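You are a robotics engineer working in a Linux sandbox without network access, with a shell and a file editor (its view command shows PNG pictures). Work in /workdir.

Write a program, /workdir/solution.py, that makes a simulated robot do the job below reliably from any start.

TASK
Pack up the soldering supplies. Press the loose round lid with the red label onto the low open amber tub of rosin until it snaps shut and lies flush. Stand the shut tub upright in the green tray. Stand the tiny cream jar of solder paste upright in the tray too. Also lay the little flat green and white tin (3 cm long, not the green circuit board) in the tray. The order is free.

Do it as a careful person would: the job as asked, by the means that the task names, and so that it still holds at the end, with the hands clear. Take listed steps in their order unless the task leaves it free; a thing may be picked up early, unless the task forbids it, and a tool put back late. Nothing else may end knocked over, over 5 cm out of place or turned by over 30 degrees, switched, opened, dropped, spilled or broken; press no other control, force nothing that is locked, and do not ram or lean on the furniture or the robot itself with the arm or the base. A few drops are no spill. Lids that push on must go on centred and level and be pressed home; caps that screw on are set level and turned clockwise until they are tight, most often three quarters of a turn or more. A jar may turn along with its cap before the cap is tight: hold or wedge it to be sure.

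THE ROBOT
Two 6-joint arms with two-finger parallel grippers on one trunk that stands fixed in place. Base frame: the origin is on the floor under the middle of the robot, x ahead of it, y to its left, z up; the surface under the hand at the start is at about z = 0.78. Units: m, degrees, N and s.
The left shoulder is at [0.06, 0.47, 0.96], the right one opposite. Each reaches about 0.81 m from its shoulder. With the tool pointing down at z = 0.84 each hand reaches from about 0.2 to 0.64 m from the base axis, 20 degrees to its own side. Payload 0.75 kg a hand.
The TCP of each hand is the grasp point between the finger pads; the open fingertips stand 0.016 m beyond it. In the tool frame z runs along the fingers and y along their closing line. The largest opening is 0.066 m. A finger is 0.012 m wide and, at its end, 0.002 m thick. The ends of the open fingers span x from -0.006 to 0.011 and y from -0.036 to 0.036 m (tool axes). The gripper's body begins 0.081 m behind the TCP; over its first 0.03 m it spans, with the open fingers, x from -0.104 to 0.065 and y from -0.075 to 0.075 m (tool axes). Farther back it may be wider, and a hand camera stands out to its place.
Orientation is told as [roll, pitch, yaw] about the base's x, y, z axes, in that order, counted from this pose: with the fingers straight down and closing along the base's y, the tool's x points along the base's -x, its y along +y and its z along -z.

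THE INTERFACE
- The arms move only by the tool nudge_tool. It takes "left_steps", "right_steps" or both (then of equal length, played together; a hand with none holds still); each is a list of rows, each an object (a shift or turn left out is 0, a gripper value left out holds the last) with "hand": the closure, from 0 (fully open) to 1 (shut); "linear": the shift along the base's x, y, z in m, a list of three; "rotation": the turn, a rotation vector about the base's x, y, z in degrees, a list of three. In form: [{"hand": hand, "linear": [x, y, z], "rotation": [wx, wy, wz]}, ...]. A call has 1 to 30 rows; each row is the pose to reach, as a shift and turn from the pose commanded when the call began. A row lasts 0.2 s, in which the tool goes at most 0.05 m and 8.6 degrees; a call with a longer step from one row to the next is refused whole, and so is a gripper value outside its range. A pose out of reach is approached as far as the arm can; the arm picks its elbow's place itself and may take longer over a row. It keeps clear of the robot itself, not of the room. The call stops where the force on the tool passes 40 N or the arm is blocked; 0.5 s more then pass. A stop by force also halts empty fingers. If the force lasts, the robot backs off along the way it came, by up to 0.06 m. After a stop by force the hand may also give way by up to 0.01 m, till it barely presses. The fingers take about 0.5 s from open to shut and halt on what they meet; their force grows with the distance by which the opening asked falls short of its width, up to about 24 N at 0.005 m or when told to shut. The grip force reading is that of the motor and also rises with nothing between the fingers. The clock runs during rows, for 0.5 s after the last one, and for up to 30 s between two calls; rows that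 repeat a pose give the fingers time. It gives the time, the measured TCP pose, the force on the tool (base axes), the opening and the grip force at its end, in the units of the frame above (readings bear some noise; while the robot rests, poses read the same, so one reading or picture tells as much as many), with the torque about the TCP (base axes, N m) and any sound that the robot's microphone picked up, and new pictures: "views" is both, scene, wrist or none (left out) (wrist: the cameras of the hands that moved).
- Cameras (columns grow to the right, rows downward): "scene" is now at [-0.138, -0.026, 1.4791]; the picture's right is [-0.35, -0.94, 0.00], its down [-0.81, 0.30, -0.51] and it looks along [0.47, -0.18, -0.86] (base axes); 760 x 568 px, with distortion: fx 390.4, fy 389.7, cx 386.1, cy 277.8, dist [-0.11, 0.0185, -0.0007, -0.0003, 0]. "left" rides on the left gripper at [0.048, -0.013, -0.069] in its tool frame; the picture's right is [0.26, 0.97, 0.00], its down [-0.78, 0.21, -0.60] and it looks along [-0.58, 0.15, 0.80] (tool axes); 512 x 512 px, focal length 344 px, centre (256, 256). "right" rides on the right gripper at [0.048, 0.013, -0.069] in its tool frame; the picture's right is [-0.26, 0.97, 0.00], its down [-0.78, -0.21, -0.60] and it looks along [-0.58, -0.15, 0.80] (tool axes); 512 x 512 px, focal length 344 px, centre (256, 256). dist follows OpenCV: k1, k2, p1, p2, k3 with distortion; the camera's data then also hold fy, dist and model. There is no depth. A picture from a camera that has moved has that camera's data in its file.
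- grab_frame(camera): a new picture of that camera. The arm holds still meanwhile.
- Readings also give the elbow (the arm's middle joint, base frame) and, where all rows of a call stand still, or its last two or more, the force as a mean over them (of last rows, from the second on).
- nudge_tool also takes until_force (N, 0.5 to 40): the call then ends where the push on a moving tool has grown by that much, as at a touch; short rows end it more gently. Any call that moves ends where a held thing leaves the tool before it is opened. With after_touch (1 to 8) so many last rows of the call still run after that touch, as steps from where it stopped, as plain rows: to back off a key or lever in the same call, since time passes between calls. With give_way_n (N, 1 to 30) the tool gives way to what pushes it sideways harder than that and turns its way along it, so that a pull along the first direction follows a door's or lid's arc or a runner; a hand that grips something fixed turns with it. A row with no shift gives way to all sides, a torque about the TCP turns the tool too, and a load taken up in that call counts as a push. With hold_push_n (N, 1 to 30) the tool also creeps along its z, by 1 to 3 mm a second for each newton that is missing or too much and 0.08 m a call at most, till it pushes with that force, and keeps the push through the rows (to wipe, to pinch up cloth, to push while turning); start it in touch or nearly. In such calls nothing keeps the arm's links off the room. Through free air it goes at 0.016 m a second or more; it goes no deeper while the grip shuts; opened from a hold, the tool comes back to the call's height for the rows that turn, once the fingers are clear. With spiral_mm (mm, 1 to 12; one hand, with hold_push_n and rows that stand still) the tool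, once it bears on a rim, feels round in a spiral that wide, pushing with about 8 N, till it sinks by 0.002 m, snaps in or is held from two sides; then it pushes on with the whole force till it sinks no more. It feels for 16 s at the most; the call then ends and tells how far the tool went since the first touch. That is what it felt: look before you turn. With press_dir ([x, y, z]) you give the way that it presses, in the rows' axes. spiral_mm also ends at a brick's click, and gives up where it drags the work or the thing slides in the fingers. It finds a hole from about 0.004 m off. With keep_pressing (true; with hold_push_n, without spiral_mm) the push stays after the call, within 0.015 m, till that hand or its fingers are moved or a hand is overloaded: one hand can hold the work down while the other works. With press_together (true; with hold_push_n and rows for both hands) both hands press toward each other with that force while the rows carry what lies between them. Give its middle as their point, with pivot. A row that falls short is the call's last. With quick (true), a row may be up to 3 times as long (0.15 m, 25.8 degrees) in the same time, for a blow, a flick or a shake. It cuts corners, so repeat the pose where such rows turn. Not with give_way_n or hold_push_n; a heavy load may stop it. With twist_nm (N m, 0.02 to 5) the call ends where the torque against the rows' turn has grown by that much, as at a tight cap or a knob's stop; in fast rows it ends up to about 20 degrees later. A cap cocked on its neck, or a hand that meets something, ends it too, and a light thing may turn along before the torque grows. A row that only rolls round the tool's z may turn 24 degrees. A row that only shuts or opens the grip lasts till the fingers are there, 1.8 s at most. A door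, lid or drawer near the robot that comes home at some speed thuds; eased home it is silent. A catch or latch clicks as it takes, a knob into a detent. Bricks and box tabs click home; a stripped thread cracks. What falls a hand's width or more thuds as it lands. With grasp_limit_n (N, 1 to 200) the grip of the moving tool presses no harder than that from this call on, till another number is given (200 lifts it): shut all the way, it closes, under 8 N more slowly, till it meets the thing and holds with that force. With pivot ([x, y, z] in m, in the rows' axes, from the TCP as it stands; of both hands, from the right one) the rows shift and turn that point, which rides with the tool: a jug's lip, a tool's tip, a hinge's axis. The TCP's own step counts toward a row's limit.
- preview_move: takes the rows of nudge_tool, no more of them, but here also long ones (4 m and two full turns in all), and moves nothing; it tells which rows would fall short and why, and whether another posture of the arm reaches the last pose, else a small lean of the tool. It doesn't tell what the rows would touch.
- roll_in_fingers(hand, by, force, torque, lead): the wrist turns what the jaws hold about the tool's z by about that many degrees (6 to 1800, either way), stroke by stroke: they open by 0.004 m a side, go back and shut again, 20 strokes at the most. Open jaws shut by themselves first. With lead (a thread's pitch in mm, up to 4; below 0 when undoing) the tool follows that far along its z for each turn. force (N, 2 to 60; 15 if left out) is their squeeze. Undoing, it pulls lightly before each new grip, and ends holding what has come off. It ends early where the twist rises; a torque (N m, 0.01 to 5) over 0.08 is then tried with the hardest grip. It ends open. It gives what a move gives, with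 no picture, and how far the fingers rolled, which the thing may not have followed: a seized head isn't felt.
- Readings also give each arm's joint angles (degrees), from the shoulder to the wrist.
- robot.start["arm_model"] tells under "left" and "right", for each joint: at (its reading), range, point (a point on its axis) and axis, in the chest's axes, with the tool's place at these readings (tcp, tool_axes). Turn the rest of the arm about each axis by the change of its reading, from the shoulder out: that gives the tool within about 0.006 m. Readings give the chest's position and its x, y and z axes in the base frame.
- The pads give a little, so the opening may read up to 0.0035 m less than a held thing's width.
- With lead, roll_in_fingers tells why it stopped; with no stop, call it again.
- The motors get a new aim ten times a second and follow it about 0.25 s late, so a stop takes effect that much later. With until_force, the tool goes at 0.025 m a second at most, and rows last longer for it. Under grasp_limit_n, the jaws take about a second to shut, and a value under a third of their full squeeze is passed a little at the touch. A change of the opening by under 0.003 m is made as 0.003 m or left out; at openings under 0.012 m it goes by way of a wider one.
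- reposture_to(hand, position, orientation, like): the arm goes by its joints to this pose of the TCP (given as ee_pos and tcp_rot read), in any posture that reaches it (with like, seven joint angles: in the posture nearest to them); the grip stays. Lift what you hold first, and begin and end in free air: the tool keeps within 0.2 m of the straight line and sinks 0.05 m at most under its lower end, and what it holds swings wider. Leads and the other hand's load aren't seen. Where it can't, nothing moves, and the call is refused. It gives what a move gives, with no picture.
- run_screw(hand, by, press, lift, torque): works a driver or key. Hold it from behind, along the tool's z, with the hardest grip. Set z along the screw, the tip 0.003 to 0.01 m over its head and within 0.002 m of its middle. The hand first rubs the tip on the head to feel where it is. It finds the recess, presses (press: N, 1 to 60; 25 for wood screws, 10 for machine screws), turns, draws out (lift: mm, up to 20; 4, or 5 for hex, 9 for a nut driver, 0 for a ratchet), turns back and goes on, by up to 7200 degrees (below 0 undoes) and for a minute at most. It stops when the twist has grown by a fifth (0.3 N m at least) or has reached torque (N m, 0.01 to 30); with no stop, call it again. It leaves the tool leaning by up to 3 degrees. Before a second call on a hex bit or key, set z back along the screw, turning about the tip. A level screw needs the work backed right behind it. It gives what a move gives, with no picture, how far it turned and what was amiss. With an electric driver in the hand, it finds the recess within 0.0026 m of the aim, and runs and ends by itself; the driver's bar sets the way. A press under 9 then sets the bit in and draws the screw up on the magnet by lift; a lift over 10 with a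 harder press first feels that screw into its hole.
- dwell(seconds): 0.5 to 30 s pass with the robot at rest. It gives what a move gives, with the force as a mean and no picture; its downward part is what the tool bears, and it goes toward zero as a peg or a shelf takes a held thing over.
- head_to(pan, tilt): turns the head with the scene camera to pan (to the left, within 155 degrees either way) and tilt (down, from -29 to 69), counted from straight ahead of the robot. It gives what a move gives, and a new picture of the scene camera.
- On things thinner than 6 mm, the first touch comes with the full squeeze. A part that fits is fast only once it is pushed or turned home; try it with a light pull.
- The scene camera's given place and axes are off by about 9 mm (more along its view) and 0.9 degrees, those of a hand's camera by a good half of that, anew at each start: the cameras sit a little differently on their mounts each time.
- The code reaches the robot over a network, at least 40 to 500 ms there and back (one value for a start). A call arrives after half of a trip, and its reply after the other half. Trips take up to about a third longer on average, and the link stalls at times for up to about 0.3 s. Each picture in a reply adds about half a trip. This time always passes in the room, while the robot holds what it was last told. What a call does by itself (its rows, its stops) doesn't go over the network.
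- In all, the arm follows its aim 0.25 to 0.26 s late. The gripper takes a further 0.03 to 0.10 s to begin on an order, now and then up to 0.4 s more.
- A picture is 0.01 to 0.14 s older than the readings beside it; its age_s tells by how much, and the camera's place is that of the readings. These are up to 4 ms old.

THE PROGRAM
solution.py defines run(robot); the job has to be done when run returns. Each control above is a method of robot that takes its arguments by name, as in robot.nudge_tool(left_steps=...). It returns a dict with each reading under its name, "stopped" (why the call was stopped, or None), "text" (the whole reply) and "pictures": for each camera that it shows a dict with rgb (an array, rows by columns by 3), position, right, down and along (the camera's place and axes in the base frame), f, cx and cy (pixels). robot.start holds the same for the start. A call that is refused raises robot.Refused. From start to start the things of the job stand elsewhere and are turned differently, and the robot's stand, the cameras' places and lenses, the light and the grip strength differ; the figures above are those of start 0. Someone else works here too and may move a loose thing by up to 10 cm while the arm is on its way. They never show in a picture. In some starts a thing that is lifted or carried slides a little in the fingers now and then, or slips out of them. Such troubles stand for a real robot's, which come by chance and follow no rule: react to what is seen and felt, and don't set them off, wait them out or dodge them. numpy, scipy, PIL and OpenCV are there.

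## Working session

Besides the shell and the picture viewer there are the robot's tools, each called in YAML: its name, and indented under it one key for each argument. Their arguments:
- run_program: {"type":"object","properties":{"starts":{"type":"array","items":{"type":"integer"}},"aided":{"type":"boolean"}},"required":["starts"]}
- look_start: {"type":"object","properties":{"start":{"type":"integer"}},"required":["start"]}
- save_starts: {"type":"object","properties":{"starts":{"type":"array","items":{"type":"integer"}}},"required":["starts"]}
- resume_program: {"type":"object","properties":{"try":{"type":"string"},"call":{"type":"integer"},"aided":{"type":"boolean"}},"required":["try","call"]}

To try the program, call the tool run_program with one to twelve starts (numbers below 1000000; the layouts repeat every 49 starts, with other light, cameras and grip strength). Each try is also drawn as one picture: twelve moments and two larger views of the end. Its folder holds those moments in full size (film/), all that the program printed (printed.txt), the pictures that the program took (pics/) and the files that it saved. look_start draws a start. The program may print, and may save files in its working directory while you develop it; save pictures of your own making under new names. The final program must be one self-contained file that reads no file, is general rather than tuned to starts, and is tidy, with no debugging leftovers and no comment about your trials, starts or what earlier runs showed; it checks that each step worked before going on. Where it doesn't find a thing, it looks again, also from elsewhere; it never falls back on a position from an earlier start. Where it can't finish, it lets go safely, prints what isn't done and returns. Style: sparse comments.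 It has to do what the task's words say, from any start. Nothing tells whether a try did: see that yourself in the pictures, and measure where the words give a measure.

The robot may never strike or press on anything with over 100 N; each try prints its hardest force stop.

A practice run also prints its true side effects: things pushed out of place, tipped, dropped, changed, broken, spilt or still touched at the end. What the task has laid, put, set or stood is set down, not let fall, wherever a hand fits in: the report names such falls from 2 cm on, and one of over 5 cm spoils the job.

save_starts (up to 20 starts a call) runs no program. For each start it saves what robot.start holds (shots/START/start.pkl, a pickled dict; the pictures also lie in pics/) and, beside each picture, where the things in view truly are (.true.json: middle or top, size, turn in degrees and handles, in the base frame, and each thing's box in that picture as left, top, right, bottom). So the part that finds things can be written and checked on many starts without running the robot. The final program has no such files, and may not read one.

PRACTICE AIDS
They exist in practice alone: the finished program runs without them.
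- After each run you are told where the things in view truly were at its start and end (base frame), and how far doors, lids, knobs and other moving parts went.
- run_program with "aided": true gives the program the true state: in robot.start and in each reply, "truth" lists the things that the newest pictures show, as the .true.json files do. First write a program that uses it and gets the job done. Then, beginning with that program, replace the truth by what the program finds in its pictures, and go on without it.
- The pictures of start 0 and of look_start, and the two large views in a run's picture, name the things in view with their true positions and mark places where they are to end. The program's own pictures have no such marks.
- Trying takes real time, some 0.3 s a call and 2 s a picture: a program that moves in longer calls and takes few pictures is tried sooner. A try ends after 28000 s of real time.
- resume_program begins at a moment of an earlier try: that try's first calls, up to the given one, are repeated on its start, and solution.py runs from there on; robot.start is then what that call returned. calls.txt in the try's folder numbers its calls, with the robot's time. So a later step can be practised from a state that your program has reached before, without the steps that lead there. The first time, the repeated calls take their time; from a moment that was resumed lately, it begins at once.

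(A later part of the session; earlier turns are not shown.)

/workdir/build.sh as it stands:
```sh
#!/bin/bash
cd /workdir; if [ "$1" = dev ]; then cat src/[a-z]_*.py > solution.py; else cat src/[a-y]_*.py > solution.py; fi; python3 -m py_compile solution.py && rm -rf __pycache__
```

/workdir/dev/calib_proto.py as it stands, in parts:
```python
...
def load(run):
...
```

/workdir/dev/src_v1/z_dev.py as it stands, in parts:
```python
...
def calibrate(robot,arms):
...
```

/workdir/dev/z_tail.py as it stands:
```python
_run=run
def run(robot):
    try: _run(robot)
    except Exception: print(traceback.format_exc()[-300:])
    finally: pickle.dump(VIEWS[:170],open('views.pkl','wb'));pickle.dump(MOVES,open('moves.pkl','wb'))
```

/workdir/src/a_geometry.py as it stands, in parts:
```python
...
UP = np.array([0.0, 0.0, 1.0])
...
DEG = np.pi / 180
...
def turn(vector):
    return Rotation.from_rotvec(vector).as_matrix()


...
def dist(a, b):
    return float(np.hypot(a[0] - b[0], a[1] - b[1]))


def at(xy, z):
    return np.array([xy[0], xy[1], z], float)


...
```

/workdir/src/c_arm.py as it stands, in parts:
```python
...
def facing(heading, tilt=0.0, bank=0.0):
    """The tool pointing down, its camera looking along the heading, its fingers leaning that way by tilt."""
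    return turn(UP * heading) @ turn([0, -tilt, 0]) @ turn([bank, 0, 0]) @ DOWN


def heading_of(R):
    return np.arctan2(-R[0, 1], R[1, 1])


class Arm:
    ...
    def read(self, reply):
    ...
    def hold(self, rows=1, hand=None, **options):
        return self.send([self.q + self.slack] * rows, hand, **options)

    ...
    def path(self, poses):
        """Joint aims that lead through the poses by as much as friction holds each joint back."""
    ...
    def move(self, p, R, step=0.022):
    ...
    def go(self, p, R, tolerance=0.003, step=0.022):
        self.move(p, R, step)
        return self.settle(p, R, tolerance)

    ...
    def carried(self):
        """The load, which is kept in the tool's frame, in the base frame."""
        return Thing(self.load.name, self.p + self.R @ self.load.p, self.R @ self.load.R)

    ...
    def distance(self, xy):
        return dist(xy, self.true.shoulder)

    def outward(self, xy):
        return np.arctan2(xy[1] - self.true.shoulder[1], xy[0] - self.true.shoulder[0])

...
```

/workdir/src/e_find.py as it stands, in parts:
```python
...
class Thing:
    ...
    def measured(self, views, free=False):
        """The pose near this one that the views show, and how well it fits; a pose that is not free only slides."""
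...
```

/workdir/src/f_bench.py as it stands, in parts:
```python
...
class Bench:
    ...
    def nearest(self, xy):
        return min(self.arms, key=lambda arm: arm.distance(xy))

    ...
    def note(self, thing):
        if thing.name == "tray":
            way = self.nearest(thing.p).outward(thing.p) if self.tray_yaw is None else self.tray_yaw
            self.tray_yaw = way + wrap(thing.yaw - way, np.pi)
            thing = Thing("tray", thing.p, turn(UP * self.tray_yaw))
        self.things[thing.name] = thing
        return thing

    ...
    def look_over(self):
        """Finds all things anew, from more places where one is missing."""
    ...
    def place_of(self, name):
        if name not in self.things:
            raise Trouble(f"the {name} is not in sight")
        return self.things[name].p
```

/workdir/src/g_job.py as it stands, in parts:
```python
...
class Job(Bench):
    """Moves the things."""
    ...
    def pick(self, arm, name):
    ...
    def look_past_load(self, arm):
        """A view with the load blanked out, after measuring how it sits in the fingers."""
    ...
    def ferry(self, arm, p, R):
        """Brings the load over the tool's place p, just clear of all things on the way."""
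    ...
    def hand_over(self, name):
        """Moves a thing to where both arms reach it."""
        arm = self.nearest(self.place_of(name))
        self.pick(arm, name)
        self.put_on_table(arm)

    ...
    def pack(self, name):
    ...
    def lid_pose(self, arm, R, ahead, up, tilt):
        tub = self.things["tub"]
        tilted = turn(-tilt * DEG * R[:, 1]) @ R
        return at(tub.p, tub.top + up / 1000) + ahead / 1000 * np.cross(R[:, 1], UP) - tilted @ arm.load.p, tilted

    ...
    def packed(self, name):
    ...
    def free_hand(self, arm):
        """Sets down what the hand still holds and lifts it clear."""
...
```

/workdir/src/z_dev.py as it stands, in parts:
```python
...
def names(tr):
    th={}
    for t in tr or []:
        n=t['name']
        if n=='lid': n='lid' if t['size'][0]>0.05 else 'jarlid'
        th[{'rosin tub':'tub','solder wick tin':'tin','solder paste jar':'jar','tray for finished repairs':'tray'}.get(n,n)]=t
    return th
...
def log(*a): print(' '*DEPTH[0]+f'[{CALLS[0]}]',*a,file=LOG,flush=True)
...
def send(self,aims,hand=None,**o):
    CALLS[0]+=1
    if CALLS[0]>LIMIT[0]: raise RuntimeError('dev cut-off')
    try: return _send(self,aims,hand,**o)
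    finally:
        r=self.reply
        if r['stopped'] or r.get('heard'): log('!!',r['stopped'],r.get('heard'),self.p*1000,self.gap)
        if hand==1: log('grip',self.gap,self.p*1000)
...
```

```bash
cd /workdir && cat > dev/z_seat.py <<'EOF'
def tr(job,arm):
    v=job.look_past_load(arm);T=names(arm.reply.get('truth'))
    l,t=T.get('lid'),T.get('tub')
    if not l or not t: return None
    d=(np.array(l['centre'])-t['centre'])*1000;R=facing(heading_of(arm.R));a=np.cross(R[:,1],UP)
    lid=arm.carried();tub=job.things['tub'];e=(lid.p-at(tub.p,tub.top))*1000
    return f"true a{d@a:5.1f} s{d@R[:,1]:5.1f} z{l['centre'][2]*1000:.0f} t{l.get('tilt')} tub{np.array(t['centre'][:2])*1000@a:.0f}/{np.array(t['centre'][:2])*1000@R[:,1]:.0f} | est a{e@a:5.1f} s{e@R[:,1]:5.1f} u{e[2]:5.1f} t{lid.lean/DEG:.1f}"
def attempt(self,arm,R,hook,stages):
    p, R = self.lid_pose(arm, R, 15, 0, 0)
    self.ferry(arm, p - 0.02 * arm.sign * R[:, 1], R)
    tub, agree = self.things["tub"].measured([self.look_past_load(arm)])
    self.note(tub)
    R = turn(np.cross(R @ arm.load.R[:, 2], UP)) @ R
    hook=np.array(hook,float)
    arm.move(*self.lid_pose(arm, R, *hook[0] + [0, 7, 0]), 0.008)
    arm.go(*self.lid_pose(arm, R, *hook[0]), [0.001, 0.0006, 0.001], 0.003)
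    if stages:
        log('SEAT   ',hook[0],tr(self,arm))
        for a,b in zip(hook,hook[1:]):
            arm.send(arm.path([self.lid_pose(arm, R, *key) for key in np.linspace(a,b,5)[1:]]))
            log('SEAT   ',b,tr(self,arm))
    else:
        keys = np.vstack([np.linspace(a, b, 5)[1:] for a, b in zip(hook, hook[1:])])
        arm.send(arm.path([self.lid_pose(arm, R, *key) for key in keys]))
        arm.hold(2)
    return tr(self,arm)
def work(self):
    LIMIT[0]=900
    self.calibrate()
    for _ in range(3):
        try:
            self.look_over()
            if max(arm.distance(self.place_of("tub")) for arm in self.arms) > 0.565: self.hand_over("tub")
            arm=self.nearest(self.place_of('lid'));self.pick(arm,'lid');break
        except Trouble as e:
            for arm in self.arms: self.free_hand(arm)
    for name,stages in SEQ:
        if 'snap' in arm.heard: break
        R = turn(UP * (arm.outward(self.things["tub"].p) - arm.outward(arm.p))) @ facing(heading_of(arm.R))
        hook=np.array(HOOKS[name.upper()],float)
        if arm.distance(self.things['tub'].p)>0.565 or name.islower(): hook*=[-1,1,-1];name=name.lower()
        log('SEAT',name,attempt(self,arm,R,hook,stages))
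Job.work=work
EOF
cat > dev/mkseat.sh <<'EOF'
#!/bin/bash
cd /workdir; (cat dev/z_head.py; echo "HOOKS=$1"; echo "SEQ=$2"; cat dev/z_seat.py dev/z_tail.py) > src/z_dev.py; ./build.sh dev
EOF
chmod +x dev/mkseat.sh; dev/mkseat.sh "{'A':HOOK}" "[('A',0),('A',1),('A',1),('a',1),('a',0),('A',0),('A',1),('a',0)]"
```

```text
(no output)
```

run_program:
  starts: [3,11]
  aided: true

```text
start 3: the program ran to its end; ended at 201 s after 97 calls; force stops 0; side effects: flux tub/cap is still touched; picture: runs/021_start3/film.png
truly, at the start (base frame, m): rosin tub middle [0.41, 0.045, 0.791], turned -66.0 degrees; solder wick tin middle [0.424, -0.023, 0.783], turned 164.0 degrees; finished tray top [0.44, -0.136, 0.784], turned -88.0 degrees; solder paste jar middle [0.3, 0.01, 0.795], turned -90.0 degrees; tray for finished repairs middle [0.44, -0.136, 0.793], turned -88.0 degrees; lid middle [0.3, 0.01, 0.807], turned -90.0 degrees; lid middle [0.33, 0.15, 0.784], turned -90.0 degrees; speaker board middle [0.525, 0.0, 0.781], turned -90.0 degrees; soldering iron middle [0.565, 0.126, 0.811], turned 0.0 degrees; iron rest middle [0.565, 0.135, 0.8], turned -90.0 degrees; yellow cloth middle [0.711, -0.234, 0.783], its own corners [[0.63, -0.162, 0.787], [0.64, -0.309, 0.783], [0.787, -0.304, 0.784], [0.774, -0.161, 0.783]], 100% lying open; spare battery middle [0.722, -0.075, 0.782], turned 94.0 degrees
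truly, at the end (base frame, m): rosin tub middle [0.357, 0.003, 0.791], turned -66.0 degrees; solder wick tin middle [0.424, -0.023, 0.783], turned 164.0 degrees; finished tray top [0.44, -0.136, 0.784], turned -88.0 degrees; solder paste jar middle [0.3, 0.01, 0.795], turned -90.0 degrees; lid middle [0.363, -0.004, 0.807], turned -97.0 degrees; lid middle [0.3, 0.01, 0.807], turned -90.0 degrees; tray for finished repairs middle [0.44, -0.136, 0.793], turned -88.0 degrees; speaker board middle [0.525, 0.0, 0.781], turned -90.0 degrees; brass wool middle [0.675, 0.1, 0.794]; brass wool pot middle [0.675, 0.1, 0.795], turned -90.0 degrees; new speaker middle [0.725, -0.015, 0.782], turned -90.0 degrees; spare battery middle [0.722, -0.075, 0.782], turned 94.0 degrees; screw dish middle [0.695, 0.2, 0.787], turned -90.0 degrees; yellow cloth middle [0.711, -0.234, 0.783], its own corners [[0.63, -0.162, 0.787], [0.64, -0.309, 0.783], [0.787, -0.304, 0.784], [0.774, -0.161, 0.783]], 100% lying open; solder dispenser middle [0.76, 0.135, 0.786], turned -82.0 degrees; iron cord middle [0.552, 0.398, 0.786]
truly, parts that move: station heat knob turns from -120 (shut) to 120 (open) degrees: -120 at the start, -120 to -120 on the way, -120 at the end
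 t{lid.lean/DEG:.1f}"
                                                                                               ~~~~~~~~~~~~~~~~~~~~~~~~~~~~~~^~
ValueError: matmul: Input operand 1 has a mismatch in its core dimension 0, with gufunc signature (n?,k),(k,m?)->(n?,m?) (size 3 is different from 2)

start 11: the program ran to its end; ended at 224 s after 93 calls; force stops 0; side effects: none; picture: runs/021_start11/film.png
truly, at the start (base frame, m): rosin tub middle [0.413, 0.049, 0.791], turned 12.0 degrees; solder wick tin middle [0.338, -0.04, 0.783], turned -9.0 degrees; finished tray top [0.382, -0.289, 0.784], turned 32.0 degrees; solder paste jar middle [0.3, -0.09, 0.795], turned -90.0 degrees; lid middle [0.33, 0.05, 0.784], turned -90.0 degrees; lid middle [0.3, -0.09, 0.807], turned -90.0 degrees; tray for finished repairs middle [0.382, -0.289, 0.793], turned 32.0 degrees; soldering iron middle [0.565, 0.026, 0.811], turned 0.0 degrees; speaker board middle [0.525, -0.1, 0.781], turned -90.0 degrees; iron rest middle [0.565, 0.035, 0.8], turned -90.0 degrees; brass wool middle [0.675, 0.0, 0.794]; brass wool pot middle [0.675, 0.0, 0.795], turned -90.0 degrees; yellow cloth middle [0.711, -0.334, 0.783], its own corners [[0.63, -0.262, 0.787], [0.64, -0.409, 0.783], [0.787, -0.404, 0.784], [0.774, -0.261, 0.783]], 100% lying open; iron cord middle [0.552, 0.298, 0.786]; screw dish middle [0.695, 0.1, 0.787], turned -90.0 degrees; spare battery middle [0.722, -0.175, 0.782], turned 94.0 degrees
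truly, at the end (base frame, m): rosin tub middle [0.394, 0.001, 0.791], turned 12.0 degrees; solder wick tin middle [0.338, -0.04, 0.783], turned -9.0 degrees; finished tray top [0.382, -0.289, 0.784], turned 32.0 degrees; solder paste jar middle [0.3, -0.09, 0.795], turned -90.0 degrees; tray for finished repairs middle [0.382, -0.289, 0.793], turned 32.0 degrees; iron cord middle [0.552, 0.298, 0.786]; lid middle [0.3, -0.09, 0.807], turned -90.0 degrees; station heat knob middle [0.649, 0.314, 0.807], turned to -120.0 degrees (shut -120.0, open 120.0); SIM adapter middle [0.632, 0.323, 0.781], turned 4.0 degrees; plastic card middle [0.666, 0.356, 0.78], turned -178.0 degrees; sticker film middle [0.678, 0.403, 0.781], turned -166.0 degrees; SIM adapter middle [0.696, 0.446, 0.78], turned -147.0 degrees; speaker board middle [0.525, -0.1, 0.781], turned -90.0 degrees; soldering station middle [0.688, 0.294, 0.805], turned -148.0 degrees; yellow cloth middle [0.711, -0.334, 0.783], its own corners [[0.63, -0.262, 0.787], [0.64, -0.409, 0.783], [0.787, -0.404, 0.784], [0.774, -0.261, 0.783]], 100% lying open; connector strip middle [0.719, 0.411, 0.781], turned -165.0 degrees
truly, parts that move: station heat knob turns from -120 (shut) to 120 (open) degrees: -120 at the start, -120 to -120 on the way, -120 at the end; station power switch turns from -10 (shut) to 10 (open) degrees: -10 at the start, -10 to -10 on the way, -10 at the end
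Giving up: a place is too far for the left arm.
Not done: the tub is not shut.
Not done: the jar is not in the tray.
Not done: the tin is not in the tray.
Not done: the shut tub is not in the tray.
```

```bash
cd /workdir && tail -25 runs/021_start11/trace.txt | cut -c1-190; echo; tail -12 runs/021_start3/trace.txt | cut -c1-190
```

```text
 [81] move([386.1 -27.8 829.3], R(h-55,t0), 0.012) TROUBLE a place is too far for the left arm
[81] ferry(left, [386.1 -27.8 817.2], R(h-55,t0)) TROUBLE a place is too far for the left arm
[81] free_hand(left)
 [81] place_for() -> ([ 296.     4.9  795.9],R(h-57,t0),0.066)
 [81] ferry(left, [ 296.     4.9  795.9], R(h-57,t0))
  [82] move([ 296.     4.9  829.3], R(h-57,t0), 0.012) None n=1  err [-0.3  1.9  0.2] F [-9. 19. -0.]
  [82] settle([ 296.     4.9  829.3], R(h-57,t0), 0.003) True n=0  err [-0.3  1.9  0.2] F [-9. 19. -0.]
 [82] set_down(left, [ 296.     4.9  795.9], R(h-57,t0), 0.066)
  [83] move([ 296.     4.9  801.9], R(h-57,t0), 0.005) None n=1  err [-1.6 -1.4  0.9] F [ 2. -4.  6.]
  [83] settle([ 296.     4.9  801.9], R(h-57,t0), 0.002) True n=0  err [-1.6 -1.4  0.9] F [ 2. -4.  6.]
  [84] move([ 296.     4.9  795.9], R(h-57,t0), 0.003) None n=1  err [ 1.1 -0.2  0.3] F [-9. 16.  4.]
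  [84] settle([ 296.     4.9  795.9], R(h-57,t0), (0.005,0.005,0.0015), 2) True n=0  err [ 1.1 -0.2  0.3] F [-9. 16.  4.]
  [85] set_gap(0.066) None n=1  p [ 296.5    4.1  796.3] gap 0.0659 F [-3.  7. -1.]
  [86] move([ 296.5    4.1  818.1], R(h-57,t0), 0.005) None n=1  err [ 0.1  1.3 -1.7] F [-1.  0. -9.]
  [86] settle([ 296.5    4.1  818.1], R(h-57,t0), 0.003) True n=0  err [ 0.1  1.3 -1.7] F [-1.  0. -9.]
  [87] move([ 296.2    4.4  833.1], R(h-57,t0), 0.008) None n=1  err [ 0.9  0.3 -0.1] F [-0.  1. -8.]
 [88] measure(<lid [ 294.4    7.   779.8] yaw 0 lean 0.0>, (view25)) -> <lid [ 294.2    7.2  779.8] yaw 0 lean 0.0>
 [89] move([ 296.8    3.8  859.8], R(h-57,t0), 0.005) None n=1  err [ 0.7  0.2  0.3] F [-0.  1. -9.]
 [89] settle([ 296.8    3.8  859.8], R(h-57,t0), 0.003) True n=0  err [ 0.7  0.2  0.3] F [-0.  1. -9.]
 [90] set_gap(0.066) None n=1  p [ 297.4    3.1  861.3] gap 0.0659 F [ 2. -3. -8.]
[91] move([ 297.4    3.1  869.8], R(h-57,t0), 0.005) None n=1  err [ 0.1 -0.4 -1.2] F [ -0.   1. -10.]
[91] settle([ 297.4    3.1  869.8], R(h-57,t0), 0.003) True n=0  err [ 0.1 -0.4 -1.2] F [ -0.   1. -10.]
[92] move([ 330.   420.   999.8], R(h-10,t0)) None n=1  err [ 3.  -2.1  7.5] F [ 4. -2. -4.]
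[92] free_hand(right)
 [93] set_gap(0.066) None n=1  p [ 327.4 -419.1 1003.9] gap 0.0659 F [ 0.  1.  0.]

 [85] settle([ 335.   143.9  796.4], R(h-50,t0), (0.0015,0.002,0.0008), 5) True n=0  err [-0.3  0.2  0.6] F [ 2. -2.  6.]
 [86] grip 0.0608 [ 334.6  144.1  796.6]
[86] ferry(left, [352.3 -26.9 818. ], R(h-57,t0))
 [87] move([ 334.6  144.1  839.6], R(h-50,t0), 0.005) None n=1  err [ 2.7 -1.3  1.5] F [ -2.   2. -10.]
 [87] settle([ 334.6  144.1  839.6], R(h-50,t0), 0.003) True n=0  err [ 2.7 -1.3  1.5] F [ -2.   2. -10.]
 [88] move([352.3 -26.9 839.6], R(h-57,t0), 0.012) None n=1  err [ 1.   1.8  1.4] F [-15.  25.  -0.]
 [88] settle([352.3 -26.9 839.6], R(h-57,t0), 0.003) True n=0  err [ 1.   1.8  1.4] F [-15.  25.  -0.]
[89] load [ 3.3 -0.1 16.7] lean 0.5 <lid [352.2 -24.4 824. ] yaw -7 lean 0.1>
[90] move([ 359.3    0.1  830.1], R(h-57,t6), 0.008) None n=1  err [-1.3 -1.1 -3.3] F [ 12. -22.  -4.]
[91] move([ 359.3    0.1  823.1], R(h-57,t6), 0.003) None n=1  err [-0.3 -0.   1.2] F [ 2. -3.  5.]
[94] settle([ 359.3    0.1  823.1], R(h-57,t6), (0.001,0.0006,0.001)) True n=3  err [-0.9  0.3 -0.1] F [-2. -1. -0.]
[97] load [ 3.3 -0.1 16.7] lean 0.5 <lid [365.2  -7.9 801.6] yaw -8 lean 1.0>
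```

```bash
cd /workdir && sed -i "s/tub{np.array(t\['centre'\]\[:2\])\*1000@a:.0f}\/{np.array(t\['centre'\]\[:2\])\*1000@R\[:,1\]:.0f}/tub{np.array(t['centre'])*1000@a:.0f}\/{np.array(t['centre'])*1000@R[:,1]:.0f}/" dev/z_seat.py && sed -i 's/if max(arm.distance(self.place_of("tub")) for arm in self.arms) > 0.565: self.hand_over("tub")/if max(arm.distance(self.place_of("tub")) for arm in self.arms) > 0.55: self.hand_over("tub")/' dev/z_seat.py && sed -i 's/arm=self.nearest(self.place_of(.lid.));self.pick(arm,.lid.);break/arm=self.nearest(self.place_of("lid"));self.pick(arm,"lid");break/' dev/z_seat.py && dev/mkseat.sh "{'A':HOOK}" "[('A',0),('A',1),('A',1),('a',1),('a',0),('A',0),('A',1),('a',0)]" && grep -n "tub{" solution.py | cut -c1-200
```

```text
1215:    return f"true a{d@a:5.1f} s{d@R[:,1]:5.1f} z{l['centre'][2]*1000:.0f} t{l.get('tilt')} tub{np.array(t['centre'])*1000@a:.0f}/{np.array(t['centre'])*1000@R[:,1]:.0f} | est a{e@a:5.1f} s{e@R[:,
```

run_program:
  starts: [3,11]
  aided: true

```text
start 3: the program ran to its end; ended at 365 s after 220 calls; force stops 0; side effects: none; picture: runs/022_start3/film.png
truly, at the start (base frame, m): rosin tub middle [0.41, 0.045, 0.791], turned -66.0 degrees; solder wick tin middle [0.424, -0.023, 0.783], turned 164.0 degrees; finished tray top [0.44, -0.136, 0.784], turned -88.0 degrees; solder paste jar middle [0.3, 0.01, 0.795], turned -90.0 degrees; tray for finished repairs middle [0.44, -0.136, 0.793], turned -88.0 degrees; lid middle [0.3, 0.01, 0.807], turned -90.0 degrees; lid middle [0.33, 0.15, 0.784], turned -90.0 degrees; speaker board middle [0.525, 0.0, 0.781], turned -90.0 degrees; soldering iron middle [0.565, 0.126, 0.811], turned 0.0 degrees; iron rest middle [0.565, 0.135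, 0.8], turned -90.0 degrees; yellow cloth middle [0.711, -0.234, 0.783], its own corners [[0.63, -0.162, 0.787], [0.64, -0.309, 0.783], [0.787, -0.304, 0.784], [0.774, -0.161, 0.783]], 100% lying open; spare battery middle [0.722, -0.075, 0.782], turned 94.0 degrees
truly, at the end (base frame, m): rosin tub middle [0.362, 0.0, 0.791], turned -47.0 degrees; solder wick tin middle [0.424, -0.023, 0.783], turned 164.0 degrees; finished tray top [0.44, -0.136, 0.784], turned -88.0 degrees; solder paste jar middle [0.3, 0.01, 0.795], turned -90.0 degrees; iron cord middle [0.552, 0.398, 0.786]; tray for finished repairs middle [0.44, -0.136, 0.793], turned -88.0 degrees; station heat knob middle [0.649, 0.414, 0.807], turned to -120.0 degrees (shut -120.0, open 120.0); plastic card middle [0.666, 0.456, 0.78], turned -178.0 degrees; soldering iron middle [0.565, 0.126, 0.811], turned 0.0 degrees; lid middle [0.3, 0.069, 0.784], turned -97.0 degrees; soldering station middle [0.688, 0.394, 0.805], turned -148.0 degrees; iron rest middle [0.565, 0.135, 0.8], turned -90.0 degrees
truly, parts that move: station heat knob turns from -120 (shut) to 120 (open) degrees: -120 at the start, -120 to -120 on the way, -120 at the end
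Not done: the tub is not shut.
Not done: the jar is not in the tray.
Not done: the tin is not in the tray.
Not done: the shut tub is not in the tray.

start 11: the program ran to its end; ended at 222 s after 92 calls; force stops 0; side effects: none; picture: runs/022_start11/film.png
truly, at the start (base frame, m): rosin tub middle [0.413, 0.049, 0.791], turned 12.0 degrees; solder wick tin middle [0.338, -0.04, 0.783], turned -9.0 degrees; finished tray top [0.382, -0.289, 0.784], turned 32.0 degrees; solder paste jar middle [0.3, -0.09, 0.795], turned -90.0 degrees; lid middle [0.33, 0.05, 0.784], turned -90.0 degrees; lid middle [0.3, -0.09, 0.807], turned -90.0 degrees; tray for finished repairs middle [0.382, -0.289, 0.793], turned 32.0 degrees; soldering iron middle [0.565, 0.026, 0.811], turned 0.0 degrees; speaker board middle [0.525, -0.1, 0.781], turned -90.0 degrees; iron rest middle [0.565, 0.035, 0.8], turned -90.0 degrees; brass wool middle [0.675, 0.0, 0.794]; brass wool pot middle [0.675, 0.0, 0.795], turned -90.0 degrees; yellow cloth middle [0.711, -0.334, 0.783], its own corners [[0.63, -0.262, 0.787], [0.64, -0.409, 0.783], [0.787, -0.404, 0.784], [0.774, -0.261, 0.783]], 100% lying open; iron cord middle [0.552, 0.298, 0.786]; screw dish middle [0.695, 0.1, 0.787], turned -90.0 degrees; spare battery middle [0.722, -0.175, 0.782], turned 94.0 degrees
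truly, at the end (base frame, m): rosin tub middle [0.393, 0.001, 0.791], turned 12.0 degrees; solder wick tin middle [0.338, -0.04, 0.783], turned -9.0 degrees; finished tray top [0.382, -0.289, 0.784], turned 32.0 degrees; solder paste jar middle [0.3, -0.09, 0.795], turned -90.0 degrees; tray for finished repairs middle [0.382, -0.289, 0.793], turned 32.0 degrees; iron cord middle [0.552, 0.298, 0.786]; lid middle [0.3, -0.09, 0.807], turned -90.0 degrees; station heat knob middle [0.649, 0.314, 0.807], turned to -120.0 degrees (shut -120.0, open 120.0); SIM adapter middle [0.632, 0.323, 0.781], turned 4.0 degrees; plastic card middle [0.666, 0.356, 0.78], turned -178.0 degrees; sticker film middle [0.678, 0.403, 0.781], turned -166.0 degrees; SIM adapter middle [0.696, 0.446, 0.78], turned -147.0 degrees; speaker board middle [0.525, -0.1, 0.781], turned -90.0 degrees; soldering station middle [0.688, 0.294, 0.805], turned -148.0 degrees; yellow cloth middle [0.711, -0.334, 0.783], its own corners [[0.63, -0.262, 0.787], [0.64, -0.409, 0.783], [0.787, -0.404, 0.784], [0.774, -0.261, 0.783]], 100% lying open; connector strip middle [0.719, 0.411, 0.781], turned -165.0 degrees
truly, parts that move: station heat knob turns from -120 (shut) to 120 (open) degrees: -120 at the start, -120 to -120 on the way, -120 at the end; station power switch turns from -10 (shut) to 10 (open) degrees: -10 at the start, -10 to -10 on the way, -10 at the end
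Giving up: a place is too far for the left arm.
Not done: the tub is not shut.
Not done: the jar is not in the tray.
Not done: the tin is not in the tray.
Not done: the shut tub is not in the tray.
```

```bash
cd /workdir && for d in runs/022*; do echo $d; grep -E "SEAT|!!|TROUBLE" $d/trace.txt | cut -c1-150; done
```

```text
runs/022_start11
 [80] move([385.2 -27.3 829.3], R(h-55,t0), 0.012) TROUBLE a place is too far for the left arm
[80] ferry(left, [385.2 -27.3 817.3], R(h-55,t0)) TROUBLE a place is too far for the left arm
runs/022_start3
[90] SEAT A true a  8.6 s  0.5 z807 t1 tub186/304 | est a  7.8 s  0.1 u  0.3 t0.4
[103] SEAT    [-3.  5.  6.] true a -2.2 s  0.2 z811 t7 tub185/304 | est a -2.7 s  0.2 u  4.7 t6.3
[105] SEAT    [-3.   0.5  6. ] true a  0.0 s  0.0 z811 t7 tub187/303 | est a -1.5 s  0.1 u  4.5 t6.5
[107] SEAT    [ 2.  0.  6.] true a  3.6 s  0.1 z811 t7 tub186/304 | est a  2.5 s  0.3 u  4.2 t6.3
[109] SEAT    [ 4. -3.  2.] true a  4.7 s  1.7 z807 t1 tub188/302 | est a  4.3 s  0.6 u  0.2 t0.5
[111] SEAT    [ 5.  -5.5  0. ] true a  5.5 s  1.3 z804 t6 tub186/304 | est a  5.4 s  0.4 u -2.0 t6.5
[112] SEAT A true a  5.5 s  1.3 z804 t6 tub186/304 | est a  5.5 s  0.5 u -2.1 t6.6
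[121] SEAT    [-3.  5.  6.] true a -1.7 s  1.1 z812 t6 tub185/304 | est a -2.0 s  0.0 u  5.7 t5.9
[123] SEAT    [-3.   0.5  6. ] true a -3.1 s  0.7 z805 t6 tub185/304 | est a -4.4 s  0.1 u -1.9 t5.8
[125] SEAT    [ 2.  0.  6.] true a  0.8 s -0.5 z808 t6 tub189/305 | est a  4.1 s  0.4 u  1.3 t5.9
[127] SEAT    [ 4. -3.  2.] true a  0.8 s -0.5 z803 t3 tub191/304 | est a  4.2 s -0.9 u -2.9 t2.2
[129] SEAT    [ 5.  -5.5  0. ] true a  0.9 s -0.5 z802 t0 tub188/306 | est a  4.4 s -0.4 u -4.9 t0.0
[130] SEAT A true a  1.4 s  0.3 z802 t0 tub188/306 | est a  4.5 s -0.3 u -4.9 t0.0
[140] SEAT    [ 3.  5. -6.] true a  5.0 s  0.4 z810 t6 tub189/305 | est a  2.7 s -0.2 u  4.1 t5.9
[142] SEAT    [ 3.   0.5 -6. ] true a  4.5 s -0.4 z806 t6 tub189/305 | est a  2.3 s -1.2 u -0.3 t5.8
[144] SEAT    [-2.  0. -6.] true a  1.7 s -1.0 z809 t6 tub186/308 | est a -2.0 s  0.7 u  2.3 t6.2
[146] SEAT    [-4. -3. -2.] true a -0.5 s -0.8 z804 t2 tub188/305 | est a -5.4 s -0.4 u -2.5 t2.3
[148] SEAT    [-5.  -5.5 -0. ] true a -0.9 s  0.5 z802 t0 tub182/308 | est a -5.6 s  0.9 u -4.8 t0.3
[149] SEAT a true a -0.9 s  0.5 z802 t0 tub182/308 | est a -5.6 s  0.9 u -4.7 t0.3
[159] SEAT a true a -0.5 s -0.9 z802 t1 tub177/309 | est a -5.5 s -1.0 u -4.9 t0.2
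[169] SEAT A true a  0.0 s  0.0 z802 t0 tub183/309 | est a  5.5 s  0.5 u -4.8 t0.3
[179] SEAT    [-3.  5.  6.] true a -1.7 s  1.0 z811 t6 tub183/309 | est a -2.4 s  0.1 u  4.7 t5.8
[181] SEAT    [-3.   0.5  6. ] true a -3.1 s  0.7 z806 t6 tub181/310 | est a -4.0 s -0.2 u -0.4 t5.9
[183] SEAT    [ 2.  0.  6.] true a -0.9 s  0.5 z808 t6 tub190/309 | est a  3.6 s  1.9 u  1.8 t6.2
[185] SEAT    [ 4. -3.  2.] true a -0.5 s -0.9 z803 t2 tub185/311 | est a  3.6 s -0.8 u -3.8 t2.0
[187] SEAT    [ 5.  -5.5  0. ] true a  0.5 s  0.9 z802 t1 tub192/308 | est a  5.4 s  0.9 u -4.9 t0.2
[188] SEAT A true a  0.5 s  0.9 z802 t1 tub192/308 | est a  5.5 s  0.8 u -4.9 t0.2
[206] SEAT a true a  0.0 s  0.0 z803 t1 tub189/309 | est a -5.2 s -0.4 u -3.7 t0.3
```

```bash
cd /workdir && python3 - <<'EOF'
s=open('dev/z_seat.py').read()
s=s.replace("""            self.look_over()
""","""            self.look_over()
            for n in ('jar','tin'):
                if not self.packed(n) and dist(self.place_of(n),(0.3,0))<0.1: self.pack(n)
""")
s=s.replace("if arm.distance(self.things['tub'].p)>0.565 or","if arm.distance(self.things['tub'].p)>0.555 or")
s=s.replace("""        log('SEAT',name,attempt(self,arm,R,hook,stages))
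""","""        log('SEAT',name,attempt(self,arm,R,hook,stages))
    raise RuntimeError('end')
""")
open('dev/z_seat.py','w').write(s)
EOF
dev/mkseat.sh "{'B':[[-6.5,6,8],[-6.5,0,8],[2,-0.5,8],[4,-3,3],[5,-5.5,0]]}" "[('B',0)]*5+[('b',0)]*3+[('B',0)]*2+[('B',1)]"
```

```text
(no output)
```

run_program:
  starts: [3,11,5,36]
  aided: true

```text
start 3: the program ran to its end; ended at 335 s after 177 calls; force stops 0; side effects: none; picture: runs/023_start3/film.png
truly, at the start (base frame, m): rosin tub middle [0.41, 0.045, 0.791], turned -66.0 degrees; solder wick tin middle [0.424, -0.023, 0.783], turned 164.0 degrees; finished tray top [0.44, -0.136, 0.784], turned -88.0 degrees; solder paste jar middle [0.3, 0.01, 0.795], turned -90.0 degrees; tray for finished repairs middle [0.44, -0.136, 0.793], turned -88.0 degrees; lid middle [0.3, 0.01, 0.807], turned -90.0 degrees; lid middle [0.33, 0.15, 0.784], turned -90.0 degrees; speaker board middle [0.525, 0.0, 0.781], turned -90.0 degrees; soldering iron middle [0.565, 0.126, 0.811], turned 0.0 degrees; iron rest middle [0.565, 0.135, 0.8], turned -90.0 degrees; yellow cloth middle [0.711, -0.234, 0.783], its own corners [[0.63, -0.162, 0.787], [0.64, -0.309, 0.783], [0.787, -0.304, 0.784], [0.774, -0.161, 0.783]], 100% lying open; spare battery middle [0.722, -0.075, 0.782], turned 94.0 degrees
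truly, at the end (base frame, m): rosin tub middle [0.306, -0.025, 0.791], turned -77.0 degrees; solder wick tin middle [0.424, -0.023, 0.783], turned 164.0 degrees; finished tray top [0.44, -0.136, 0.784], turned -88.0 degrees; solder paste jar middle [0.378, -0.132, 0.799], turned -118.0 degrees; iron cord middle [0.552, 0.398, 0.786]; lid middle [0.378, -0.132, 0.811], turned -118.0 degrees; tray for finished repairs middle [0.44, -0.136, 0.793], turned -88.0 degrees; station heat knob middle [0.649, 0.414, 0.807], turned to -120.0 degrees (shut -120.0, open 120.0); plastic card middle [0.666, 0.456, 0.78], turned -178.0 degrees; soldering iron middle [0.565, 0.126, 0.811], turned 0.0 degrees; soldering station middle [0.688, 0.394, 0.805], turned -148.0 degrees; sticker film middle [0.678, 0.503, 0.781], turned -166.0 degrees; iron rest middle [0.565, 0.135, 0.8], turned -90.0 degrees; lid middle [0.302, 0.043, 0.784], turned -103.0 degrees
truly, parts that move: station heat knob turns from -120 (shut) to 120 (open) degrees: -120 at the start, -120 to -120 on the way, -120 at the end
Giving up: a place is too far for the left arm.
Not done: the tub is not shut.
Not done: the tin is not in the tray.
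Not done: the shut tub is not in the tray.

start 11: the program ran to its end; ended at 375 s after 169 calls; force stops 0; side effects: none; picture: runs/023_start11/film.png
truly, at the start (base frame, m): rosin tub middle [0.413, 0.049, 0.791], turned 12.0 degrees; solder wick tin middle [0.338, -0.04, 0.783], turned -9.0 degrees; finished tray top [0.382, -0.289, 0.784], turned 32.0 degrees; solder paste jar middle [0.3, -0.09, 0.795], turned -90.0 degrees; lid middle [0.33, 0.05, 0.784], turned -90.0 degrees; lid middle [0.3, -0.09, 0.807], turned -90.0 degrees; tray for finished repairs middle [0.382, -0.289, 0.793], turned 32.0 degrees; soldering iron middle [0.565, 0.026, 0.811], turned 0.0 degrees; speaker board middle [0.525, -0.1, 0.781], turned -90.0 degrees; iron rest middle [0.565, 0.035, 0.8], turned -90.0 degrees; brass wool middle [0.675, 0.0, 0.794]; brass wool pot middle [0.675, 0.0, 0.795], turned -90.0 degrees; yellow cloth middle [0.711, -0.334, 0.783], its own corners [[0.63, -0.262, 0.787], [0.64, -0.409, 0.783], [0.787, -0.404, 0.784], [0.774, -0.261, 0.783]], 100% lying open; iron cord middle [0.552, 0.298, 0.786]; screw dish middle [0.695, 0.1, 0.787], turned -90.0 degrees; spare battery middle [0.722, -0.175, 0.782], turned 94.0 degrees
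truly, at the end (base frame, m): rosin tub middle [0.303, -0.037, 0.791], turned 3.0 degrees; solder wick tin middle [0.373, -0.273, 0.787], turned -129.0 degrees; finished tray top [0.382, -0.289, 0.784], turned 32.0 degrees; solder paste jar middle [0.348, -0.236, 0.799], turned -44.0 degrees; tray for finished repairs middle [0.382, -0.289, 0.793], turned 32.0 degrees; lid middle [0.348, -0.236, 0.811], turned -44.0 degrees; iron cord middle [0.552, 0.298, 0.786]; station heat knob middle [0.649, 0.314, 0.807], turned to -120.0 degrees (shut -120.0, open 120.0); SIM adapter middle [0.632, 0.323, 0.781], turned 4.0 degrees; plastic card middle [0.666, 0.356, 0.78], turned -178.0 degrees; sticker film middle [0.678, 0.403, 0.781], turned -166.0 degrees; SIM adapter middle [0.696, 0.446, 0.78], turned -147.0 degrees; speaker board middle [0.525, -0.1, 0.781], turned -90.0 degrees; soldering station middle [0.688, 0.294, 0.805], turned -148.0 degrees; lid middle [0.296, 0.033, 0.784], turned -82.0 degrees; yellow cloth middle [0.711, -0.334, 0.783], its own corners [[0.63, -0.262, 0.787], [0.64, -0.409, 0.783], [0.787, -0.404, 0.784], [0.774, -0.261, 0.783]], 100% lying open
truly, parts that move: station heat knob turns from -120 (shut) to 120 (open) degrees: -120 at the start, -120 to -120 on the way, -120 at the end; station power switch turns from -10 (shut) to 10 (open) degrees: -10 at the start, -10 to -10 on the way, -10 at the end
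Giving up: a place is too far for the left arm.
Not done: the tub is not shut.
Not done: the shut tub is not in the tray.

start 5: the program ran to its end; ended at 387 s after 205 calls; force stops 0; side effects: none; picture: runs/023_start5/film.png
truly, at the start (base frame, m): rosin tub middle [0.461, 0.109, 0.791], turned -26.0 degrees; solder wick tin middle [0.475, 0.013, 0.783], turned -116.0 degrees; finished tray top [0.352, -0.144, 0.784], turned 55.0 degrees; solder paste jar middle [0.3, 0.01, 0.795], turned -90.0 degrees; lid middle [0.33, 0.15, 0.784], turned -90.0 degrees; tray for finished repairs middle [0.352, -0.144, 0.793], turned 55.0 degrees; lid middle [0.3, 0.01, 0.807], turned -90.0 degrees; soldering iron middle [0.565, 0.126, 0.811], turned 0.0 degrees; iron rest middle [0.565, 0.135, 0.8], turned -90.0 degrees; speaker board middle [0.525, 0.0, 0.781], turned -90.0 degrees; brass wool middle [0.675, 0.1, 0.794]; iron cord middle [0.552, 0.398, 0.786]; brass wool pot middle [0.675, 0.1, 0.795], turned -90.0 degrees; screw dish middle [0.695, 0.2, 0.787], turned -90.0 degrees
truly, at the end (base frame, m): rosin tub middle [0.316, -0.033, 0.791], turned -33.0 degrees; solder wick tin middle [0.475, 0.013, 0.783], turned -116.0 degrees; finished tray top [0.355, -0.156, 0.784], turned 56.0 degrees; solder paste jar middle [0.314, -0.127, 0.799], turned -103.0 degrees; iron cord middle [0.552, 0.398, 0.786]; tray for finished repairs middle [0.355, -0.156, 0.793], turned 56.0 degrees; lid middle [0.314, -0.127, 0.811], turned -103.0 degrees; station heat knob middle [0.649, 0.414, 0.807], turned to -120.0 degrees (shut -120.0, open 120.0); SIM adapter middle [0.632, 0.423, 0.781], turned 4.0 degrees; soldering iron middle [0.565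, 0.126, 0.811], turned 0.0 degrees; plastic card middle [0.665, 0.457, 0.78], turned -178.0 degrees; soldering station middle [0.688, 0.394, 0.805], turned -148.0 degrees; sticker film middle [0.678, 0.504, 0.781], turned -166.0 degrees; iron rest middle [0.565, 0.135, 0.8], turned -90.0 degrees; lid middle [0.298, 0.035, 0.784], turned -102.0 degrees
truly, parts that move: station heat knob turns from -120 (shut) to 120 (open) degrees: -120 at the start, -120 to -120 on the way, -120 at the end; top drawer slides from 0 (shut) to 273 (open) mm: 0 at the start, 0 to 0 on the way, 0 at the end
Giving up: a place is too far for the left arm.
Not done: the tub is not shut.
Not done: the tin is not in the tray.
Not done: the shut tub is not in the tray.

start 36: the program ran to its end; ended at 401 s after 200 calls; force stops 0; side effects: none; picture: runs/023_start36/film.png
truly, at the start (base frame, m): rosin tub middle [0.478, 0.098, 0.791], turned 62.0 degrees; solder wick tin middle [0.368, -0.018, 0.783], turned -88.0 degrees; finished tray top [0.407, -0.196, 0.784], turned 126.0 degrees; solder paste jar middle [0.3, -0.04, 0.795], turned -90.0 degrees; lid middle [0.33, 0.1, 0.784], turned -90.0 degrees; lid middle [0.3, -0.04, 0.807], turned -90.0 degrees; tray for finished repairs middle [0.407, -0.196, 0.793], turned 126.0 degrees; soldering iron middle [0.565, 0.076, 0.811], turned 0.0 degrees; speaker board middle [0.525, -0.05, 0.781], turned -90.0 degrees; iron rest middle [0.565, 0.085, 0.8], turned -90.0 degrees; brass wool middle [0.675, 0.05, 0.794]; brass wool pot middle [0.675, 0.05, 0.795], turned -90.0 degrees; iron cord middle [0.552, 0.348, 0.786]; screw dish middle [0.695, 0.15, 0.787], turned -90.0 degrees; yellow cloth middle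 [0.711, -0.284, 0.783], its own corners [[0.63, -0.212, 0.787], [0.64, -0.359, 0.783], [0.787, -0.354, 0.784], [0.774, -0.211, 0.783]], 100% lying open; spare battery middle [0.722, -0.125, 0.782], turned 94.0 degrees
truly, at the end (base frame, m): rosin tub middle [0.314, -0.031, 0.791], turned 46.0 degrees; solder wick tin middle [0.437, -0.051, 0.783], turned -84.0 degrees; finished tray top [0.407, -0.196, 0.784], turned 126.0 degrees; solder paste jar middle [0.357, -0.233, 0.799], turned -104.0 degrees; lid middle [0.357, -0.233, 0.811], turned -104.0 degrees; iron cord middle [0.552, 0.348, 0.786]; tray for finished repairs middle [0.407, -0.196, 0.793], turned 126.0 degrees; station heat knob middle [0.649, 0.364, 0.807], turned to -120.0 degrees (shut -120.0, open 120.0); SIM adapter middle [0.632, 0.373, 0.781], turned 4.0 degrees; plastic card middle [0.666, 0.406, 0.78], turned -178.0 degrees; sticker film middle [0.678, 0.453, 0.781], turned -166.0 degrees; soldering station middle [0.688, 0.344, 0.805], turned -148.0 degrees; SIM adapter middle [0.696, 0.496, 0.78], turned -147.0 degrees; lid middle [0.3, 0.039, 0.784], turned -97.0 degrees; soldering iron middle [0.565, 0.076, 0.811], turned 0.0 degrees
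truly, parts that move: station heat knob turns from -120 (shut) to 120 (open) degrees: -120 at the start, -120 to -120 on the way, -120 at the end; station power switch turns from -10 (shut) to 10 (open) degrees: -10 at the start, -10 to -10 on the way, -10 at the end
Giving up: a place is too far for the left arm.
Not done: the tub is not shut.
Not done: the tin is not in the tray.
Not done: the shut tub is not in the tray.
```

```bash
cd /workdir && for d in runs/023*; do echo $d; grep -E "SEAT|!!|TROUBLE" $d/trace.txt | cut -c1-150; done
```

```text
runs/023_start11
[142] SEAT B true a  0.0 s  0.0 z804 t1 tub112/280 | est a  7.7 s  0.2 u -0.7 t1.1
[151] SEAT B true a  0.0 s  0.0 z802 t1 tub120/281 | est a  5.1 s  0.2 u -2.9 t0.5
[155] move([305.1 -49.5 831. ], R(h-74,t8), 0.008) TROUBLE a place is too far for the left arm
runs/023_start3
[117] SEAT B true a  1.3 s  0.5 z804 t1 tub135/263 | est a  6.9 s  0.5 u -2.3 t0.2
[127] SEAT B true a  1.3 s  0.5 z802 t1 tub141/264 | est a  5.2 s  0.1 u -4.1 t0.0
[139] SEAT B true a  4.0 s  1.4 z807 t1 tub145/263 | est a  6.7 s  0.5 u  0.1 t0.5
[149] SEAT B true a  0.0 s  0.0 z802 t1 tub152/263 | est a  5.9 s -0.3 u -5.0 t0.1
[162] SEAT B true a  0.0 s  0.0 z803 t1 tub158/263 | est a  5.0 s -0.5 u -3.9 t0.2
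[165] move([313.  -40.  829.5], R(h-64,t7), 0.008) TROUBLE a place is too far for the left arm
runs/023_start36
 [73] pick(right, tin) TROUBLE the tin is not where it was
[73] pack(tin) TROUBLE the tin is not where it was
[140] SEAT B true a  0.0 s  0.0 z801 t0 tub140/261 | est a  6.0 s -0.8 u -2.7 t0.2
[151] SEAT B true a -0.9 s  0.4 z802 t4 tub149/262 | est a 10.0 s -0.5 u -1.8 t4.0
[160] SEAT B true a  2.2 s -0.0 z802 t1 tub156/263 | est a  7.3 s  1.0 u -2.1 t0.5
[174] SEAT B true a  1.3 s  0.4 z802 t1 tub165/264 | est a  6.4 s  1.8 u -2.2 t0.5
[183] SEAT B true a  2.2 s -0.0 z801 t1 tub167/266 | est a  6.5 s -0.5 u -2.5 t0.4
[186] move([324.2 -42.6 834.4], R(h-63,t10), 0.008) TROUBLE a place is too far for the left arm
runs/023_start5
[132] SEAT B true a -3.6 s -0.4 z804 t4 tub152/262 | est a  7.1 s  0.0 u -0.0 t4.3
[148] SEAT B true a  0.9 s -0.5 z802 t0 tub158/264 | est a  5.1 s -0.2 u -2.7 t0.4
[158] SEAT B true a  4.0 s -1.0 z808 t4 tub163/265 | est a  9.1 s -0.9 u  4.1 t3.9
[170] SEAT B true a  0.0 s  0.0 z801 t0 tub171/264 | est a  6.4 s -0.9 u -2.6 t0.3
[187] SEAT B true a  0.0 s  0.0 z802 t0 tub180/262 | est a  5.0 s -1.1 u -2.7 t0.1
[191] move([327.4 -41.2 829.9], R(h-62,t14), 0.008) TROUBLE a place is too far for the left arm
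```

```bash
cd /workdir && dev/mkseat.sh "{'B':[[-6.5,6,8],[-6.5,0,8],[2,-0.5,8],[4,-3,3],[5,-5.5,0]]}" "[('b',0)]*10"
```

```text
(no output)
```

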